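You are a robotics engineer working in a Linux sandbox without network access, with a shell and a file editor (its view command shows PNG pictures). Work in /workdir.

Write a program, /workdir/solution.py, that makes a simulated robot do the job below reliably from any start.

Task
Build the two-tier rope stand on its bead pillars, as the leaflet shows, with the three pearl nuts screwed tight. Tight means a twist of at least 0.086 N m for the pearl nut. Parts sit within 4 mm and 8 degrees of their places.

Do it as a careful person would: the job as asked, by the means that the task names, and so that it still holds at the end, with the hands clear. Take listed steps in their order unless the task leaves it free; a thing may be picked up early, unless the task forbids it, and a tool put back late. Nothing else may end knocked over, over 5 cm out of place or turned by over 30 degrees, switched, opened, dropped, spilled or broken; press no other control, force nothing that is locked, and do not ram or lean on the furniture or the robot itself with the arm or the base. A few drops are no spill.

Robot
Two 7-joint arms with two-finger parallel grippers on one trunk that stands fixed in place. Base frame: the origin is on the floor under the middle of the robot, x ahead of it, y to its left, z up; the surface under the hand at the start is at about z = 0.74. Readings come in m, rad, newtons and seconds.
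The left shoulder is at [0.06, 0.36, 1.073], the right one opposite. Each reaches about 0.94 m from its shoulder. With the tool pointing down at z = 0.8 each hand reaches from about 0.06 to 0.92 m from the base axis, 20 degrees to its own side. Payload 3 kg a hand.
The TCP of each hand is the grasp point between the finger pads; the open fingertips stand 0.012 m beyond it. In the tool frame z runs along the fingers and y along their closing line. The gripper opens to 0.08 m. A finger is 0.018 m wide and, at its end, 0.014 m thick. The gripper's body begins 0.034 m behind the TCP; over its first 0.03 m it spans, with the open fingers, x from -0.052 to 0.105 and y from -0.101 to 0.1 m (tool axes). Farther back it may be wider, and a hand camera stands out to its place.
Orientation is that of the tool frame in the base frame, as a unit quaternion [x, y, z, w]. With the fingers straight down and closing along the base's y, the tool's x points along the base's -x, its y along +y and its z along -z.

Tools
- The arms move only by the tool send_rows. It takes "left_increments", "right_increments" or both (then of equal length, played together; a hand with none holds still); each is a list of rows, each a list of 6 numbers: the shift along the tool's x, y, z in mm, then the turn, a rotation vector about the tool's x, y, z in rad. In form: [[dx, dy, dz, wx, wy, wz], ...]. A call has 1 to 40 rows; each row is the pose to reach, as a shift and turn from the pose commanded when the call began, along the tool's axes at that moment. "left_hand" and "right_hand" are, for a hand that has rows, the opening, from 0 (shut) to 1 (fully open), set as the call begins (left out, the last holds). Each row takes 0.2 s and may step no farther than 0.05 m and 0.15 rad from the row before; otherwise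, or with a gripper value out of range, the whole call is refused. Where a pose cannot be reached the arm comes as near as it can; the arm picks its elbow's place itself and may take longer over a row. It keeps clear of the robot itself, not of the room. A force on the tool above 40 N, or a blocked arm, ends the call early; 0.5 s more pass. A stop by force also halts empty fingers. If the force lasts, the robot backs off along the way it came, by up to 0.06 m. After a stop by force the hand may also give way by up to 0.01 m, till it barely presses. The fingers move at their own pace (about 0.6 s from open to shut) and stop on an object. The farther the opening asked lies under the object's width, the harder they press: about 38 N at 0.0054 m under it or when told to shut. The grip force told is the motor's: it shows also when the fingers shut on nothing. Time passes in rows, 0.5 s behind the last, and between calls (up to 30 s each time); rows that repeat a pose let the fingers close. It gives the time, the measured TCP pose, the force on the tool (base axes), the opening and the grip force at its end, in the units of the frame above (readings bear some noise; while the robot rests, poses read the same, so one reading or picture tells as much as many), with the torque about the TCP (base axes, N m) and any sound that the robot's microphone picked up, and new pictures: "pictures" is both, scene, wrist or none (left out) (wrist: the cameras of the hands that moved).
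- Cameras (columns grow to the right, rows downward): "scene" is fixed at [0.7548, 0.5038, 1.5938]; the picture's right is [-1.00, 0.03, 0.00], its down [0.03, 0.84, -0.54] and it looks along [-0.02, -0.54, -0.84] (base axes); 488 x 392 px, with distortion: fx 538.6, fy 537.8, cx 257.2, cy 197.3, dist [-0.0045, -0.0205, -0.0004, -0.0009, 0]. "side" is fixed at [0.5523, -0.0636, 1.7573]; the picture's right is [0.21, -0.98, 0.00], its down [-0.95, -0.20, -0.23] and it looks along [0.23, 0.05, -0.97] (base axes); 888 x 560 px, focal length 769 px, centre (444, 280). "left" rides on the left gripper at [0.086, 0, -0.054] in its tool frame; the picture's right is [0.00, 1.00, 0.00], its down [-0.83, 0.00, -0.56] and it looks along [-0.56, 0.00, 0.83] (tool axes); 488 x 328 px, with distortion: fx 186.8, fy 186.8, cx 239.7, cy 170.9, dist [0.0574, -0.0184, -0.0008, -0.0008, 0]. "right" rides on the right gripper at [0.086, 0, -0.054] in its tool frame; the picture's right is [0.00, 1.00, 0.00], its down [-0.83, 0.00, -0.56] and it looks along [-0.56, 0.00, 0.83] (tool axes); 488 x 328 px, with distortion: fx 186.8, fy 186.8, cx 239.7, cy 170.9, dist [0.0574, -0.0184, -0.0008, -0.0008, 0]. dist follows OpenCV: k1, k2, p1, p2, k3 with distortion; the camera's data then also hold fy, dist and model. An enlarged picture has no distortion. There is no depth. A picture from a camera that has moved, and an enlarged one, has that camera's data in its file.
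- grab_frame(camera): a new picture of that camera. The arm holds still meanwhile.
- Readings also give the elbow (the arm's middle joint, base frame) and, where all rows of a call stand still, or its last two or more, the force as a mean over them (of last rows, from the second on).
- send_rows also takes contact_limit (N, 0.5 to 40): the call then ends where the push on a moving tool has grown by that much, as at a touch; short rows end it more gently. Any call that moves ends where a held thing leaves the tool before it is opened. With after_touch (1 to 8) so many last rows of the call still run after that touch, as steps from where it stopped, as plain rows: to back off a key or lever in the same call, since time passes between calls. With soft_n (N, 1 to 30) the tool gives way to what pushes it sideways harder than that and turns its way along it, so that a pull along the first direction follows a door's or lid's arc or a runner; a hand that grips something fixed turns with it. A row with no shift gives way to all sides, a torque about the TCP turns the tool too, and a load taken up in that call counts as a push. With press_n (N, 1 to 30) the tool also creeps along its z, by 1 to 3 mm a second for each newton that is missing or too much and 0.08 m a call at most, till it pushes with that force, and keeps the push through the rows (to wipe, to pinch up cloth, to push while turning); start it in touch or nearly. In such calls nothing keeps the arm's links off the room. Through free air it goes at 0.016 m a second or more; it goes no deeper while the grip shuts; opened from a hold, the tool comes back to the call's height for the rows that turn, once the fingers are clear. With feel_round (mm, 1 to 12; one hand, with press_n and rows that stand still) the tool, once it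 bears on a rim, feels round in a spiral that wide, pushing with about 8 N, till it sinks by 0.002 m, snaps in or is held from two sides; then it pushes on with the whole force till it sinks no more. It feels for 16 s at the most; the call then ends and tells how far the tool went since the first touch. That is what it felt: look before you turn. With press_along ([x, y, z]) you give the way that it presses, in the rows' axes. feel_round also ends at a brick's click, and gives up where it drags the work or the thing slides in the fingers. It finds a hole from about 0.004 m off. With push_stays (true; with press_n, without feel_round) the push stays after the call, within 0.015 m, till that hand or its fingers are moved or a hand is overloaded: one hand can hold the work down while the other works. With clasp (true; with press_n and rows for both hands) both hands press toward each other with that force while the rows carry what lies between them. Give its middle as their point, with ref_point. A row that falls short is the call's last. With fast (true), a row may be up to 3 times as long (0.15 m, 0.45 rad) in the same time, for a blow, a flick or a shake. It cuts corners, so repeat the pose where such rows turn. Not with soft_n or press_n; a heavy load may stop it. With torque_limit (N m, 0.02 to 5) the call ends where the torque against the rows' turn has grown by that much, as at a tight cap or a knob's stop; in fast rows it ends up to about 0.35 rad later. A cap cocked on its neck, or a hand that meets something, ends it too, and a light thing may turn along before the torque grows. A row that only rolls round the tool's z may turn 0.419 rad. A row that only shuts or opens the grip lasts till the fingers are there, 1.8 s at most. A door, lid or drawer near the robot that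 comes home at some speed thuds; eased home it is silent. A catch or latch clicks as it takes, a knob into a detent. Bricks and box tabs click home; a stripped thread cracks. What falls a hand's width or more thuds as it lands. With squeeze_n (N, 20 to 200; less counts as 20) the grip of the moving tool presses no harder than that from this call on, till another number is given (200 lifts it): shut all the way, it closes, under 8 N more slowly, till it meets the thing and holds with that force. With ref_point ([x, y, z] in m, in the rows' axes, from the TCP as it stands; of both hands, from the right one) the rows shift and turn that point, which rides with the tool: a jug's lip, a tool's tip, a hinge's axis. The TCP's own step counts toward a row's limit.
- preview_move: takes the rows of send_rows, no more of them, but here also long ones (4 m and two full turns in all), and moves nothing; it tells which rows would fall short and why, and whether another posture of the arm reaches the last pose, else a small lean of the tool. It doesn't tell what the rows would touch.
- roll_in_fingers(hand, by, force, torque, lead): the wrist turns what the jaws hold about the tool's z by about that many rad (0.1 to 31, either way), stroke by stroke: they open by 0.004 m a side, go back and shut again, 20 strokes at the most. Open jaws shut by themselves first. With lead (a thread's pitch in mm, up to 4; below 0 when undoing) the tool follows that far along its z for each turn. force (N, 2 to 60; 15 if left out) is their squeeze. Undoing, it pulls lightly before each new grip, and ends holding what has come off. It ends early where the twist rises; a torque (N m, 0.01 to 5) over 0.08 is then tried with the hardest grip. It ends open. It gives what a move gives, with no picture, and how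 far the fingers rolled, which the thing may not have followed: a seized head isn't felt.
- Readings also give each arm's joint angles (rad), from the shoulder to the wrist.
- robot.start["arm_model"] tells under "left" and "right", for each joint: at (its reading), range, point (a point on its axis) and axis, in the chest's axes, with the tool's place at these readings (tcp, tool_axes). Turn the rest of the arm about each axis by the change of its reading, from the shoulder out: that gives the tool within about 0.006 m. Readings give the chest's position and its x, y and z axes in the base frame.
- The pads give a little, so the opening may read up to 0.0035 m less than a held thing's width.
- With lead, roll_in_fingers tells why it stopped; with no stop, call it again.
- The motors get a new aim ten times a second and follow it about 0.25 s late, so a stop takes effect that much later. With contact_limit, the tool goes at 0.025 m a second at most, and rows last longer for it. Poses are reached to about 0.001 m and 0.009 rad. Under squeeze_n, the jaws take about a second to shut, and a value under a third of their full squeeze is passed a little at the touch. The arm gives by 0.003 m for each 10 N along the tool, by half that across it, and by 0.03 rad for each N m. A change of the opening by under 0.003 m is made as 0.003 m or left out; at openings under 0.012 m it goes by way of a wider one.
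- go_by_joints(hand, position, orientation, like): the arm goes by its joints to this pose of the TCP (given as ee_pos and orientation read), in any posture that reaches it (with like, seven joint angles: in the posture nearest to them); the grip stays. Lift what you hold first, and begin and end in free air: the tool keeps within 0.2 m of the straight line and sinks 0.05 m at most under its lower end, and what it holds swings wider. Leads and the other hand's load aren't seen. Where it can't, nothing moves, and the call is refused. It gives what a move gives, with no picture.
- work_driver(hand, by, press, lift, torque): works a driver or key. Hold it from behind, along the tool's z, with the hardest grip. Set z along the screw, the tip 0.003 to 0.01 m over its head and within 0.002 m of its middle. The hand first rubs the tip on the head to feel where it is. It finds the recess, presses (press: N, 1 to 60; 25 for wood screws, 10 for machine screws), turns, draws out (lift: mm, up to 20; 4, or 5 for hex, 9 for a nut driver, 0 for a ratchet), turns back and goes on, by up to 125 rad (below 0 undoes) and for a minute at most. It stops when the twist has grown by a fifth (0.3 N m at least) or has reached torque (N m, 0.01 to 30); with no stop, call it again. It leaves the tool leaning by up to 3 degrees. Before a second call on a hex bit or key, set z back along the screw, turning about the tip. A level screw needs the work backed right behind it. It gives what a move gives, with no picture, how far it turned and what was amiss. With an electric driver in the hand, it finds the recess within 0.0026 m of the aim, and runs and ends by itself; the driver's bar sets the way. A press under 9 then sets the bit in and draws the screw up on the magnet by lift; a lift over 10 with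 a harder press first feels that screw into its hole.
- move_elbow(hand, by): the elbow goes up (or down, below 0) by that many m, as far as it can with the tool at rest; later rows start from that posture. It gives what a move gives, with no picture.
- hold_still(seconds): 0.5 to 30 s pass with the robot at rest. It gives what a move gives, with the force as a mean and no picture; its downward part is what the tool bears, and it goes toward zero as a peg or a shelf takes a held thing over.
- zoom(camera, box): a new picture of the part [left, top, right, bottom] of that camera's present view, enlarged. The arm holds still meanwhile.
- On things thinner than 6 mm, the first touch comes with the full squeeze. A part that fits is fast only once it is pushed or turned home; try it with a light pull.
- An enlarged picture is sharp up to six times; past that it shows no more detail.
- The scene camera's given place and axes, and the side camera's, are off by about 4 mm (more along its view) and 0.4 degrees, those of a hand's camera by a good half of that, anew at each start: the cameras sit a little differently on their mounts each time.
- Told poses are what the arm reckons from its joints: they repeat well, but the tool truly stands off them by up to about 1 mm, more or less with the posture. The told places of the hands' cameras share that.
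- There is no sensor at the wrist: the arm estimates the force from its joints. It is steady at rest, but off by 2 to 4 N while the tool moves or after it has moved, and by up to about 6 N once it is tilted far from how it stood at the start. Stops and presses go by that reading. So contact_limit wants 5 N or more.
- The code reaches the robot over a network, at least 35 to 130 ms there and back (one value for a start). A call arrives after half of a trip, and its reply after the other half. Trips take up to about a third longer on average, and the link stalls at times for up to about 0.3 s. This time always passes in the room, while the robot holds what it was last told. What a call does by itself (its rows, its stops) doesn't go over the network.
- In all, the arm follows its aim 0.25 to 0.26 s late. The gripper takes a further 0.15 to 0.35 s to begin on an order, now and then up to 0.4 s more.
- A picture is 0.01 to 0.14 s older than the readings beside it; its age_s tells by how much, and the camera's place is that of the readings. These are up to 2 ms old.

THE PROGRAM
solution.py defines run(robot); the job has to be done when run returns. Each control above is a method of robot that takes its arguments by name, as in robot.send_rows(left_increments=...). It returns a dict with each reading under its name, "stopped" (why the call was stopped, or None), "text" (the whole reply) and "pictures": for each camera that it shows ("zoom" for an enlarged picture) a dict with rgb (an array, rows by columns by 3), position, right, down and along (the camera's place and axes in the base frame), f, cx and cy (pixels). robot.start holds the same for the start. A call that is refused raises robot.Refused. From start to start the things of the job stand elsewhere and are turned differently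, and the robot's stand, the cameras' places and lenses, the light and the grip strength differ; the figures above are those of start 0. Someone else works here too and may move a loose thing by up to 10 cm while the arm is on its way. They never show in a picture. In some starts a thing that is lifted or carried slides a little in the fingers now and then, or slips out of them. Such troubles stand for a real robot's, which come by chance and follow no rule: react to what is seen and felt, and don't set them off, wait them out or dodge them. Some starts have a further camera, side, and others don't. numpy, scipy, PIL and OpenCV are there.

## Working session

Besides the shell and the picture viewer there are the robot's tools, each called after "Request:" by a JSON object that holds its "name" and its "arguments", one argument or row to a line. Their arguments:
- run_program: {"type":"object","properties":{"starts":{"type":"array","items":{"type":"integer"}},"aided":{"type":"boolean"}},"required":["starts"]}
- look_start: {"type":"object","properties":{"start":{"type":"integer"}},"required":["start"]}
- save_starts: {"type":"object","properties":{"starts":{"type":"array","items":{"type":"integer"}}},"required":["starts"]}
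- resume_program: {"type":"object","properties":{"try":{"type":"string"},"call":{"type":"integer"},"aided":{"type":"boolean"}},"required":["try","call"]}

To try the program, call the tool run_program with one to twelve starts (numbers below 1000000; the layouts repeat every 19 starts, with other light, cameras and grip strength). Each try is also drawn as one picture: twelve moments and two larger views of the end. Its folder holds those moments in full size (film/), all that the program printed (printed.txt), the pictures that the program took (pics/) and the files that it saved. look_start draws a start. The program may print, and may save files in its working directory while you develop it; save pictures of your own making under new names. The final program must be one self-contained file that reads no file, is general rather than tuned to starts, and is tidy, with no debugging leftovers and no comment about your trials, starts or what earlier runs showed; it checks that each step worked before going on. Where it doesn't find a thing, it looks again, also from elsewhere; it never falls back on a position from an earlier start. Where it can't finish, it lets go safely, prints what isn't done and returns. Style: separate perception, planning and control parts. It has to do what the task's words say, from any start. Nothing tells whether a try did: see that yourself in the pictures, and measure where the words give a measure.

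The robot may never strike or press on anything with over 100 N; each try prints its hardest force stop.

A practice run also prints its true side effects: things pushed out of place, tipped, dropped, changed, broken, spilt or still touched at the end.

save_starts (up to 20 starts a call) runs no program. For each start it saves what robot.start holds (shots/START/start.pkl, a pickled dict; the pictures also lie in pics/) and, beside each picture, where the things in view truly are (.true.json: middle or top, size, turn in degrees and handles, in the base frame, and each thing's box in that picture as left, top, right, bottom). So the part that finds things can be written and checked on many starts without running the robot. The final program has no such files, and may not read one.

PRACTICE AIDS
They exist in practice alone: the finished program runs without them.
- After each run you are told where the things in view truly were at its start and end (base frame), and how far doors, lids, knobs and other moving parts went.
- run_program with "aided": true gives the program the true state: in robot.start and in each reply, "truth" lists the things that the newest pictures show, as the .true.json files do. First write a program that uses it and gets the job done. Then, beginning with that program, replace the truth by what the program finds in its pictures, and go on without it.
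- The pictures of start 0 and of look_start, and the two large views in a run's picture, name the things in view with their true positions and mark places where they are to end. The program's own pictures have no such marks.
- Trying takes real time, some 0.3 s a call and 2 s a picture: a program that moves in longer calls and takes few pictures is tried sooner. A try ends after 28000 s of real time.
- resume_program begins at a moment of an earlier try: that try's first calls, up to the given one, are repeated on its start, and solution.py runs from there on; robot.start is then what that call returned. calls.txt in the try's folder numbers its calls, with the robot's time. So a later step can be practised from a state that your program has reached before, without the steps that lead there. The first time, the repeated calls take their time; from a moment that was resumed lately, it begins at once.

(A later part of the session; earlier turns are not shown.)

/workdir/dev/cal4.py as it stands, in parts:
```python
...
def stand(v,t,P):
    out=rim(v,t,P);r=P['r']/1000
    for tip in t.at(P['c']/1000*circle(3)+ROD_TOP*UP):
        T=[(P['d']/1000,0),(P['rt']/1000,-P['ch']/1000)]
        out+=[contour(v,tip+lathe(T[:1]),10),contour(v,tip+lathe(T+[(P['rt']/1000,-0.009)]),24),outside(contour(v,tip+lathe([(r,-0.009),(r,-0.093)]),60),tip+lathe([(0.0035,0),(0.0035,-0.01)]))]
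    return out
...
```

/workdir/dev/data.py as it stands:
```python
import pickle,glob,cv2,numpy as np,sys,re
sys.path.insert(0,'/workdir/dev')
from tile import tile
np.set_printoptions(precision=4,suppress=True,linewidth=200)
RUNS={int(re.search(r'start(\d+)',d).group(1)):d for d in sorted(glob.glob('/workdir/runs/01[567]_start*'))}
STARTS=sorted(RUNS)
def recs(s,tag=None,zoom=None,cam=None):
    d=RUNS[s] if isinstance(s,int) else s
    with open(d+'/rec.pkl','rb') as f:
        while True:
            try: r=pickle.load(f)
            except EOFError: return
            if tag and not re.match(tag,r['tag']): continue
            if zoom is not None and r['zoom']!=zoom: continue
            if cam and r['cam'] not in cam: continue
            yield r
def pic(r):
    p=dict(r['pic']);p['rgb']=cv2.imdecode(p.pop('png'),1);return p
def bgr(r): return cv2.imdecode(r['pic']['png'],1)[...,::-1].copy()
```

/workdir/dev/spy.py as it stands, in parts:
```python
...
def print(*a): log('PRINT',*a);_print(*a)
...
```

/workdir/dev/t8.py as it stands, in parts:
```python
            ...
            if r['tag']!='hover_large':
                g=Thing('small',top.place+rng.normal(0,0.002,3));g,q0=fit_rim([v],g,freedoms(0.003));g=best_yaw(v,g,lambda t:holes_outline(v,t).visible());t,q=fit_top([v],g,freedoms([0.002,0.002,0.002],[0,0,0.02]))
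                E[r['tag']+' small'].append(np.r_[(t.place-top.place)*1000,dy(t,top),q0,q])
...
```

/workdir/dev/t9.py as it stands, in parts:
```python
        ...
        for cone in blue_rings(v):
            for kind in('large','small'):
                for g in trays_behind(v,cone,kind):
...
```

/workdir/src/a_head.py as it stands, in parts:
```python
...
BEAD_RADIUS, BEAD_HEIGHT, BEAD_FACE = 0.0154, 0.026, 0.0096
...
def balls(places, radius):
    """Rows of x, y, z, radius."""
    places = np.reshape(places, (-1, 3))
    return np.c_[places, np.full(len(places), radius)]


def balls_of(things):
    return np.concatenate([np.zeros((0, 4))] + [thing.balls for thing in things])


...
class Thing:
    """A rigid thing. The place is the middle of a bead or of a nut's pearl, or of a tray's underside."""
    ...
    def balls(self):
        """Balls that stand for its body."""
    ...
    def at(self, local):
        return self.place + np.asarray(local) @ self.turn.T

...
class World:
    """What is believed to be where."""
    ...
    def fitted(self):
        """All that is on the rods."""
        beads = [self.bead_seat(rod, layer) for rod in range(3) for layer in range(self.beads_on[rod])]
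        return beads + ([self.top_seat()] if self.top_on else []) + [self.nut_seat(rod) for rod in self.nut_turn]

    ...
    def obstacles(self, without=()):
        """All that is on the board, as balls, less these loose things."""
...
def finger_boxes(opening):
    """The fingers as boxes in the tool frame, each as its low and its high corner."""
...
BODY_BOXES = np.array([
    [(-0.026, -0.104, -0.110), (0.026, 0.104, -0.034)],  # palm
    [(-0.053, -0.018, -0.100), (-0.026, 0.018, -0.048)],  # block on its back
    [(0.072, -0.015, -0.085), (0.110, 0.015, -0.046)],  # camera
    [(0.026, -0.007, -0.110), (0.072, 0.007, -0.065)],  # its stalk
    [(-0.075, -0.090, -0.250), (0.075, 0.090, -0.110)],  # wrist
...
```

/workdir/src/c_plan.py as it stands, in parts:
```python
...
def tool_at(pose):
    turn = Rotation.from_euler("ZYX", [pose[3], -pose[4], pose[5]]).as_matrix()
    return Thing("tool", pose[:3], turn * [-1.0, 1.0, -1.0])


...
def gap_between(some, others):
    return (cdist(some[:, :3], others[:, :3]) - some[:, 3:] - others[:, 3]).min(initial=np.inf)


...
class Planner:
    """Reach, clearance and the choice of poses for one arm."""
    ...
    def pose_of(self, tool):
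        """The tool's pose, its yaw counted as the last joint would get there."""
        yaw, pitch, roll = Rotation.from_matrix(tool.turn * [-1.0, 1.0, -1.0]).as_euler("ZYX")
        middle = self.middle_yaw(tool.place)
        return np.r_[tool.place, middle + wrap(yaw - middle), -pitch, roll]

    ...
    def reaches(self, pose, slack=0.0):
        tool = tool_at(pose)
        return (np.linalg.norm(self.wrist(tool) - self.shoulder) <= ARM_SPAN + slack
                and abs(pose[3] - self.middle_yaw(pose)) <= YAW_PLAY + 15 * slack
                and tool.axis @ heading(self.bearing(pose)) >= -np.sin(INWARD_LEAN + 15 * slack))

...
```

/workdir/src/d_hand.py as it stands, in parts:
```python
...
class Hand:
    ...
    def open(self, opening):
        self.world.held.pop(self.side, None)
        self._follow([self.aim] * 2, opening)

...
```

```bash
cd /workdir; cat runs/023_start110/log.txt | sed "s/('large', //; s/('small', //; s/('pearl', //g; s/, 0)//g; s/ t \[[^,]*,[^,]*,/ tz/" | cut -c1-230
```

```text
free 183 [0.6505, -0.0692, 0.8743] w 0.0243 19.7 f [-0.5, -2.2, -1.0] tz -0.01]  
open 183 [0.6505, -0.0685, 0.8751] w 0.0343 0.1 f [-0.3, -0.3, -2.2] tz -0.05]  
back 115 [0.6504, -0.0685, 0.8851] w 0.0343 0.0 f [0.9, 0.6, -0.3] tz -0.12]  
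down 115 [0.6505, -0.0684, 0.87] w 0.0343 0.1 f [0.7, 0.4, 0.0] tz -0.05]  
grip 115 [0.6503, -0.0684, 0.8699] w 0.0241 23.8 f [0.8, 0.8, -0.3] tz -0.02]  
press 115 [0.6504, -0.0683, 0.8699] w 0.0241 23.5 f [-3.3, -1.6, 10.6] tz -0.02]   [-91.0, -92.0, -68.0, -112.0, -103.0]
-0.09 [-0.1, -0.11, -0.07] 125 [0.6507, -0.0683, 0.8697] w 0.0241 23.0 f [-3.2, -0.8, 9.6] tz -0.07]   [-91.0, -92.0, -78.0, -112.0, -103.0]
-0.05 [-0.03, -0.06, -0.07] 135 [0.651, -0.0682, 0.8696] w 0.0241 23.3 f [-5.0, -0.2, 10.9] tz -0.07]   [-91.0, -92.0, -87.0, -112.0, -103.0]
0.08 [0.03, 0.09, 0.13] 145 [0.6512, -0.0683, 0.8692] w 0.0241 23.2 f [-0.5, -1.4, 9.9] tz 0.13]   [-91.0, -92.0, -96.0, -112.0, -103.0]
0.16 [0.18, 0.19, 0.12] 155 [0.6513, -0.0681, 0.8685] w 0.0241 22.2 f [0.1, -0.5, 8.8] tz 0.12]   [-91.0, -92.0, -101.0, -112.0, -103.0]
0.14 [-0.01, 0.14, 0.28] 165 [0.6515, -0.068, 0.8677] w 0.0241 23.1 f [-1.7, -1.1, 10.7] tz 0.28]   [-91.0, -92.0, -107.0, -112.0, -103.0]
0.14 [0.17, 0.15, 0.1] 175 [0.652, -0.0677, 0.8672] w 0.0243 23.8 f [-0.9, 0.3, 9.7] tz 0.1]   [-91.0, -92.0, -110.0, -112.0, -103.0]
-0.05 [-0.16, 0.01, 0.0] 185 [0.6519, -0.0678, 0.8664] w 0.0245 21.7 f [0.8, 0.0, 12.7] tz 0.0]   [-91.0, -92.0, -110.0, -112.0, -103.0]
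let 185 [0.6518, -0.0679, 0.8664] w 0.0245 21.0 f [4.0, 1.6, 5.0] tz -0.06]  
open 185 [0.6518, -0.0679, 0.8664] w 0.0343 0.1 f [1.1, -0.7, 0.7] tz -0.13]   [-91.0, -92.0, -110.0, -112.0, -103.0]
back 115 [0.6509, -0.0691, 0.8793] w 0.0343 0.1 f [0.3, 1.4, -0.9] tz -0.02]  
down 115 [0.6507, -0.0688, 0.8634] w 0.0343 0.0 f [0.4, 0.9, 0.2] tz 0.01]  
grip 115 [0.6507, -0.0688, 0.8634] w 0.0238 34.7 f [-0.1, 0.5, 0.6] tz 0.01]  
press 115 [0.6509, -0.0688, 0.8632] w 0.0238 35.0 f [-9.7, -4.8, 25.1] tz -0.03]   [-92.0, -92.0, -110.0, -112.0, -103.0]
0.33 [0.26, 0.41, 0.33] 125 [0.6514, -0.0684, 0.8625] w 0.024 34.8 f [-7.8, -4.3, 25.7] tz 0.33]   [-92.0, -92.0, -117.0, -112.0, -103.0]
0.45 [0.43, 0.37, 0.54] 135 [0.6519, -0.0681, 0.8623] w 0.0243 34.9 f [-4.5, -3.8, 25.2] tz 0.54]   [-92.0, -92.0, -125.0, -113.0, -103.0]
0.43 [0.41, 0.38, 0.51] 145 [0.6521, -0.0673, 0.8622] w 0.0248 34.8 f [-4.9, -0.8, 24.6] tz 0.51]   [-92.0, -92.0, -127.0, -113.0, -104.0]
0.38 [0.5, 0.35, 0.3] 155 [0.6524, -0.0672, 0.8619] w 0.0247 34.9 f [-3.5, -1.0, 25.2] tz 0.3]   [-92.0, -92.0, -128.0, -113.0, -104.0]
0.54 [0.33, 0.67, 0.62] 165 [0.6529, -0.0669, 0.8616] w 0.0247 34.6 f [-2.7, -0.9, 25.6] tz 0.62]   [-92.0, -93.0, -131.0, -113.0, -104.0]
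0.61 [0.64, 0.67, 0.52] 175 [0.6531, -0.0666, 0.8615] w 0.0252 35.1 f [-1.2, 2.0, 24.5] tz 0.52]   [-92.0, -93.0, -132.0, -113.0, -104.0]
0.34 [0.35, 0.32, 0.34] 185 [0.6539, -0.0665, 0.8613] w 0.0252 35.1 f [-0.7, -1.3, 27.6] tz 0.34]   [-93.0, -93.0, -133.0, -113.0, -104.0]
let 185 [0.6535, -0.0667, 0.8614] w 0.025 35.0 f [3.8, 3.3, 12.5] tz 0.01]  
open 185 [0.6533, -0.0669, 0.8617] w 0.034 0.1 f [0.1, 1.0, 0.1] tz -0.06]   [-93.0, -93.0, -134.0, -114.0, -104.0]
```

```bash
cd /workdir; for s in 101 107; do echo "== $s"; awk '/PRINT Setback: the .* slipped/{c=34} c>0{print; c--}' runs/020_start$s/log.txt | sed 's/ f \[.*\] {/ {/' | cut -c1-150; done; cat dev/pl.py | head -30
```

```text
== 101
[218] PRINT Setback: the pearl bead slipped out of the fingers.
[218] > 122 get_clear
[219]    123 140.9 l [0.7137, 0.1305, 0.8885] w 0.0293 0.0 {'left_hand': 0.367} 
[220]    124 142.6 l [0.7142, 0.1309, 0.9346] w 0.0293 0.2 {} 
[220] > 124 survey
[222]     ~ 127 fit_part pearl [ 0.7315 -0.0365  0.7976] tilt 0 share 0.06 ERR [ -49.5 -137.5   35.6] tilt 0/0
[223]     ~ 128 fit_part pearl [0.6663 0.0012 0.7994] tilt 0 share 0.04 ERR [-114.7  -99.8   37.4] tilt 0/0
[224]     ~ 129 fit_part pearl [ 0.6658 -0.0732  0.7958] tilt 0 share 0.03 ERR [-115.2 -174.2   33.8] tilt 0/0
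[225]     ~ 130 recognise [0.7114 0.1675 0.7644] pearl [0.7108 0.1688 0.7621] tilt 0 ERR [-1.2 -0.2  0.1] tilt 0/0
[225] > 130 fit_part 0
[226] > 130 pick_up left pearl [0.7108 0.1688 0.7621] tilt 0 [ 0.7108  0.1688  0.7671 20.      0.      0.    ]
[228]    131 147.5 l [0.711, 0.1687, 0.8172] w 0.0442 0.1 {'left_hand': 0.55} 
[230]     ~ 134 fit_part pearl [0.7113 0.1688 0.7621] tilt 0 share 0.87 ERR [-0.7 -0.2  0.1] tilt 0/0
[232]     ~ 135 recognise [0.8511 0.2429 0.7644] pearl [0.8485 0.242  0.7618] tilt 0 ERR [-0.5  0.  -0.2] tilt 0/0
[234]    136 151.6 l [0.7114, 0.1684, 0.8022] w 0.0442 0.0 {} 
[236]    137 153.7 l [0.7118, 0.1683, 0.7675] w 0.0442 0.1 {'contact_limit': 6.0} 
[239]    138 155.5 l [0.7117, 0.1683, 0.7674] w 0.0293 22.9 {'squeeze_n': 25.0, 'left_hand': 0.0} 
[242]    139 156.6 l [0.7115, 0.1685, 0.7921] w 0.0293 23.4 {} 
[245]    140 159.7 l [0.7343, -0.035, 0.8884] w 0.0293 22.8 {} 
[248]     ~ 143 fit_part pearl [ 0.7341 -0.0353  0.8827] tilt 0 share 0.79 ERR [-0.9 -0.3  0.7] tilt 0/0
[248]     ~ 143 fit_part pearl [ 0.7341 -0.0353  0.8827] tilt 0 share 0.8 ERR [-0.9 -0.3  0.7] tilt 0/0
[249]     ~ 144 fit_stand large [ 0.6904 -0.0366  0.7491] tilt 0 share 0.71 ERR [-0.6 -0.6  0.1] tilt 0/0 dyaw 0.0
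[249]     ~ 144 fit_stand large [ 0.6904 -0.0366  0.7491] tilt 0 share 0.71 ERR [-0.6 -0.6  0.1] tilt 0/0 dyaw 0.0
[251]    145 162.7 l [0.7347, -0.0367, 0.8761] w 0.0293 23.3 {} 
[255]    146 165.5 l [0.734, -0.0354, 0.8223] w 0.0293 22.8 {'contact_limit': 6.0} 
[257]    147 166.9 l [0.7341, -0.0355, 0.8225] w 0.0442 0.0 {'left_hand': 0.55} 
[258]    148 168.2 l [0.7343, -0.0358, 0.8888] w 0.0442 0.0 {} 
[260]     ~ 151 fit_part pearl [ 0.7344 -0.0363  0.7984] tilt 0 share 0.74 ERR [-0.6 -0.3  0.4] tilt 0/0
[260] > 151 fit_part 1
[260] > 151 pick_up left pearl [0.7821 0.1013 0.762 ] tilt 0 [  0.7821   0.1013   0.767  -20.       0.       0.    ]
[264]    152 172.7 l [0.7824, 0.1016, 0.8179] w 0.0442 0.1 {'left_hand': 0.55} 
[267]     ~ 155 fit_part pearl [0.7839 0.0994 0.7619] tilt 0 share 0.13 ERR [ 55.9 -41.6  -0.1] tilt 0/0
[268]     ~ 156 recognise [0.727  0.1409 0.7644] pearl [0.7274 0.1409 0.7622] tilt 0 ERR [-0.6 -0.1  0.2] tilt 0/0
[268] PRINT Setback: the pearl bead is not where it was.
== 107
[472] PRINT Setback: the nut slipped out of the fingers.
[472] > 263 get_clear
[476]    264 314.1 r [0.6703, -0.3505, 0.8999] w 0.0239 0.1 {'right_hand': 0.3} 
[477]    265 315.3 r [0.67, -0.3503, 0.935] w 0.0239 0.0 {} 
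[477] > 265 survey
[481]     ~ 268 recognise [ 0.7241 -0.0747  0.7642] None None
[483]    269 320.1 r [0.7201, -0.1704, 0.9508] w 0.0794 0.1 {'right_hand': 1.0} 
[485]     ~ 272 fit_part nut [ 0.7402 -0.0267  0.8716] tilt 0 share 0.08 ERR [ 70.2 173.3  99.6] tilt 0/0
[485]     ~ 273 fit_part nut [ 0.6709 -0.0636  0.8729] tilt 0 share 0.09 ERR [  0.9 136.4 100.9] tilt 0/0
[488]     ~ 274 recognise [ 0.676  -0.3085  0.7642] nut [ 0.6764 -0.3107  0.761 ] tilt 87 ERR [ 0.3 -1.7 -1.3] tilt 87/87
[488] > 274 fit_part 0
[488] > 274 pick_up right nut [ 0.6706 -0.2018  0.7705] tilt 0 [ 0.6706 -0.2018  0.7755 30.      0.      0.    ]
[490]    275 325.3 r [0.6707, -0.2016, 0.8254] w 0.0395 0.1 {'right_hand': 0.5} 
[492]     ~ 278 fit_part nut [ 0.6708 -0.2008  0.7718] tilt 0 share 0.79 ERR [ 0.8 -0.8 -0.2] tilt 0/0
[494]    279 328.4 r [0.671, -0.2002, 0.8113] w 0.0395 0.0 {} 
[496]    280 330.5 r [0.6709, -0.2002, 0.7769] w 0.0395 0.1 {'contact_limit': 6.0} 
[508]    281 332.2 r [0.6709, -0.2002, 0.777] w 0.0243 23.3 {'squeeze_n': 25.0, 'right_hand': 0.0} 
[516]    282 333.2 r [0.6704, -0.2011, 0.8018] w 0.0243 23.1 {} 
[520]    283 336.7 r [0.7407, -0.0278, 0.9001] w 0.0243 23.5 {} 
[522]     ~ 286 fit_part nut [ 0.7409 -0.0279  0.8945] tilt 0 share 0.68 ERR [ 0.9  0.1 -0.5] tilt 0/0
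[522]     ~ 286 fit_part nut [ 0.7399 -0.0288  0.8952] tilt 3 share 0.67 ERR [ 0.1 -0.6  0.2] tilt 3/0
[524]     ~ 287 fit_stand large [ 0.697  -0.0278  0.7491] tilt 0 share 0.58 ERR [-0.  -0.8  0.1] tilt 0/0 dyaw 0.0
[524]     ~ 287 fit_stand large [ 0.697  -0.0278  0.7491] tilt 0 share 0.58 ERR [-0.  -0.8  0.1] tilt 0/0 dyaw 0.0
[525]    288 339.6 r [0.7408, -0.0277, 0.8867] w 0.0243 22.8 {} 
[534]    289 341.0 r [0.741, -0.028, 0.8768] w 0.0243 22.6 {'contact_limit': 6.0} stopped in row 2 (right hand): the force on the tool changed by as m
[556]    290 342.7 r [0.741, -0.0281, 0.8767] w 0.0243 22.9 {} 
[564]    291 343.9 r [0.741, -0.0281, 0.8767] w 0.0403 0.1 {'right_hand': 0.5} 
[564]    292 344.7 r [0.74, -0.0281, 0.8981] w 0.0403 0.2 {} 
[566]     ~ 295 fit_part nut [ 0.7407 -0.028   0.8719] tilt 0 share 0.71 ERR [ 0.7 -1.  -0.1] tilt 0/0
[566] > 295 screw_nut 0
[570]    296 351.7 r [0.7406, -0.0273, 0.9167] w 0.0342 0.1 {'right_hand': 0.425} 
[572]    297 353.9 r [0.7405, -0.0278, 0.9225] w 0.0342 0.0 {'right_hand': 0.425} 
[574]     ~ 299 fit_stand large [ 0.6963 -0.0281  0.7482] tilt 0 share 0.63 ERR [ 0.3 -1.1 -0.8] tilt 0/0 dyaw -0.6
[574]     ~ 299 fit_stand large [ 0.6963 -0.0281  0.7482] tilt 0 share 0.62 ERR [ 0.3 -1.1 -0.8] tilt 0/0 dyaw -0.7
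# perception lab: loads the sources and the recorded pictures
import sys;sys.path.insert(0,'/workdir/dev')
from data import *
import glob as _g
for _f in ['/workdir/src/a_head.py']+sorted(_g.glob('/workdir/src/b*.py')): exec(compile(open(_f).read(),_f,'exec'))
def cam_of(p): return Thing('camera',np.array(p['position']),Rotation.from_matrix(np.array([p['right'],p['down'],p['along']]).T).as_matrix())
def side_of(r): return r['cam'] if r['cam'] in('left','right') else None
def tool_of(r):
    s=r['cam'];return Thing('tool',np.array(r['state'][s+'_ee_pos']),Rotation.from_quat(r['state'][s+'_orientation']).as_matrix())
NOM=Thing('camera',np.array([0.086,0,-0.054]),Rotation.from_matrix(np.array([[0,1,0],[-0.8269,0,-0.5623],[-0.5623,0,0.8269]]).T).as_matrix())
def tool_by_cam(r):
    c=cam_of(r['pic']);turn=c.turn@NOM.turn.T;return Thing('tool',c.place-turn@NOM.place,turn)
def mounts(R): return {s:np.median([tool_of(r).place-tool_by_cam(r).place for r in R if r['cam']==s and not r['zoom']] or [[0,0,0]],0) for s in('left','right')}
def mkview(r,M,shift=None):
    tool=tool_by_cam(r).moved(M[r['cam']])
    return View(pic(r),(shift[r['cam']] if shift else NOM).on(tool),tool,r['state'][r['cam']+'_width'])
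def draw(view,outlines,scale=2,gamma=0.7):
    im=(255*(view.rgb[...,::-1]/255).clip(0,1)**gamma).astype(np.uint8);im=cv2.resize(im,None,fx=scale,fy=scale,interpolation=cv2.INTER_CUBIC)
    for o in outlines:
        m=o.match(o.pixels,1.4)
        for p,n,q in zip(o.pixels,o.normals,m):
            c=((p+0.5)*scale-0.5);c=np.clip(c,-1e4,1e4)
            cv2.circle(im,(int(c[0]*16),int(c[1]*16)),20,(0,255,0) if q>0.4 else (0,0,255),-1,cv2.LINE_AA,4)
    return im
KIND={'pillar bead':'blue','pillar pearl':'pearl','pearl nut':'nut','large rope tray':'large','small rope tray':'small'}
def things(truth):
    out=[]
    for t in truth or []:
        k=KIND.get(t['name']);c=np.array(t['centre'])
        if not k or 5<t['tilt']<175: continue
```

```bash
cd /workdir; cat > dev/cov.py <<'E'
import sys,glob,time
for f in ['src/a_head.py','src/b1_view.py','src/b2_shapes.py','src/b3_find.py','src/b4_eye.py','src/c_plan.py']: exec(compile(open(f).read(),f,'exec'))
OP=float(sys.argv[1]);MG=float(sys.argv[2]);rolls=eval(sys.argv[3]);offs=eval(sys.argv[4])
SH={'left':np.array([0.06,0.36,1.073]),'right':np.array([0.06,-0.36,1.073])}
boxes=np.r_[BODY_BOXES,finger_boxes(OP)]
ors=[np.r_[0,0,0,np.radians([y,l,r])] for y in range(0,360,15) for l in (0,-15,15,-30,30,-45,45,-60) for r in rolls]
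T=[tool_at(o) for o in ors]
g=np.arange(-0.07,0.0701,0.007)
maps=[]
for lv in ([0,0,0],[1,1,0],[2,2,1],[2,2,2],[3,3,2]):
    W=World(0.749,Thing('large',np.array([0.695,-0.025,0.749])),False);W.beads_on=lv
    P=[Planner(s,SH[s],W) for s in SH];ob=W.obstacles();ob=ob[ob[:,2]>0.758];pb=balls_of(W.fitted())
    rows=[];n=k=0
    for x in g[::-1]:
        row=''
        for y in g[::-1]:
            c=W.stand.at([x,y,0.023])
            if np.hypot(x,y)>0.0705 or gap_between(balls(c,BEAD_RADIUS),ob)<-0.001: row+=' ';continue
            n+=1;ok=False
            for o,t in zip(ors,T):
                loc=(ob[:,:3]-c)@t.turn
                for off in offs:
                    tc=np.array([off,0,-0.008]);pl=c+t.turn@tc
                    if pl[2]+(boxes*t.turn[2]).min(1).sum(1).min()<0.759+0.0005: continue
                    good=True
                    for b in (0,0.015,0.03,0.05,0.07):
                        l=loc-tc+[0,0,b]
                        bs=np.maximum(np.maximum(boxes[:,None,0]-l,l-boxes[:,None,1]),0)
                        if (np.sqrt((bs**2).sum(2))-ob[:,3]).min()<MG: good=False;break
                    if good and any(p.reaches(p.pose_of(Thing('tool',pl,t.turn))) for p in P): ok=True;break
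                if ok: break
            k+=ok;row+='.' if ok else '#'
        rows.append(row)
    maps.append([f'{lv} {k/n:.2f}'.ljust(21)]+rows)
for r in zip(*maps): print(' | '.join(r))
E
(time python dev/cov.py 0.036 0.001 "(0,)" "(0,)") > /tmp/c1 2>&1 & (time python dev/cov.py 0.036 0.001 "(0,20,-20)" "(0,0.0045,-0.0045)") > /tmp/c2 2>&1; wait; cat /tmp/c1 /tmp/c2 | grep -v "^user\|^sys\|^$"
```

```text
[0, 0, 0] 0.33        | [1, 1, 0] 0.30        | [2, 2, 1] 0.22        | [2, 2, 2] 0.21        | [3, 3, 2] 0.09       
         ###          |                       |                       |                       |                      
      #########       |       #       #       |       #       #       |       #       #       |       #       #      
    #####   #####     |     ###       ###     |     ###       ###     |     ###       ###     |     ###       ###    
   #.###     #.#.#    |    #.#         #.#    |    #.#         #.#    |    #.#         #.#    |    ###         ###   
  ##...#     #...##   |   ##.#         #.##   |   ##.#         #.##   |   ##.#         #.##   |   ####         ####  
  #....#     #....#   |   #..#         #..#   |   #..#         #..#   |   #..#         #..#   |   ##.#         #.##  
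 #.....### ###.....#  |  #...##       #....#  |  #...##       ##...#  |  #...##       ##...#  |  ##..##       ##..## 
 #....#########....#  |  #..####     ##....#  |  #..####     ####..#  |  #..####     ####..#  |  ##.####     ####.## 
 .....#..###..#.....  |  ..#.##..# #..##....  |  ..####.## ##.####..  |  ..####.## ##.####..  |  ######### ########. 
##...###.###.###...## | ####  ##.###.###...## | ####  #########  #### | ####  #########  #### | ####  #########  ####
##...###########...## | ##      ########...## | ##      #####      ## | ##      #####      ## | ##      #####      ##
####  #########  #### | #        ######  #### | #        ###        # | #        ###        # | #        ###        #
 ##    #######    ##  |          #####    ##  |          ###          |          ###          |          ###         
 ##     #####     ##  |          ####     ##  |          ###          |          ###          |          ###         
 ##    ###.###    ##  |          #.###    ##  |          #.#          |          ###          |          ###         
  #    ###.###    #   |          #####    #   |          ###          |          ###          |          ###         
  #####.......#####   |         ##.#..#####   |         #####         |         #####         |         #####        
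   ###.........###    |        ###.....###    |        ###.###        |        ###.###        |        ###.###       
    ####.....####     |     ####.....####     |     ####.....####     |     ####.....####     |     #####...#####    
      ##.#.#.##       |       ##.#.#.##       |       ##.#.#.##       |       ##.#.#.##       |       ######.##      
         ###          |          ###          |          ###          |          ###          |          ###         
real	0m29.068s
[0, 0, 0] 0.51        | [1, 1, 0] 0.49        | [2, 2, 1] 0.44        | [2, 2, 2] 0.42        | [3, 3, 2] 0.20       
         ###          |                       |                       |                       |                      
      #########       |       #       #       |       #       #       |       #       #       |       #       #      
    #####   #####     |     ###       ###     |     ###       ###     |     ###       ###     |     ###       ###    
   ..###     #....    |    ..#         #..    |    ..#         #..    |    ..#         #..    |    ###         ###   
  #.....     .....#   |   #...         ...#   |   #...         ...#   |   #...         ...#   |   ####         ####  
  ......     ......   |   ....         ....   |   ....         ....   |   ....         ....   |   #..#         #..#  
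 #.....### ###.....#  |  #...##       #....#  |  #...##       ##...#  |  #...##       ##...#  |  #...##       ##...# 
 ......#######......  |  ....###     ##.....  |  #...###     ###....  |  #...###     ###...#  |  #...###     ###...# 
 ........###........  |  ....#...# #...#....  |  ...###..# #...##...  |  ...###..# #..###...  |  ##.###### ######.#. 
#.....##.###.##.....# | ####  ##.###.##.....# | ####  ##.###.##  #### | ####  ##.###.##  #### | ####  #########  ####
#....###########....# | ##      ########....# | ##      #####      ## | ##      #####      ## | ##      #####      ##
#.#.  #########  .### | #        ######  .### | #        ###        # | #        ###        # | #        ###        #
 #.    ###.###    ##  |          #.###    ##  |          #.#          |          #.#          |          ###         
 ##     #.#.#     ##  |          .#.#     ##  |          .#.          |          .#.          |          ###         
 ##    ###.###    ##  |          #.###    ##  |          #.#          |          #.#          |          ###         
  #    #.....#    #   |          ###.#    #   |          ###          |          ###          |          ###         
  ##.............##   |         ##.......##   |         #####         |         #####         |         #####        
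   ###.........###    |        #.......###    |        #.....#        |        #.....#        |        #.....#       
    ##.........##     |     ###........##     |     ###.......###     |     ###.......###     |     #####...#.###    
      #.......#       |       #.......#       |       ##......#       |       ##.....##       |       ####.#.##      
         #.#          |          #.#          |          #.#          |          #.#          |          #.#         
real	1m10.883s
```

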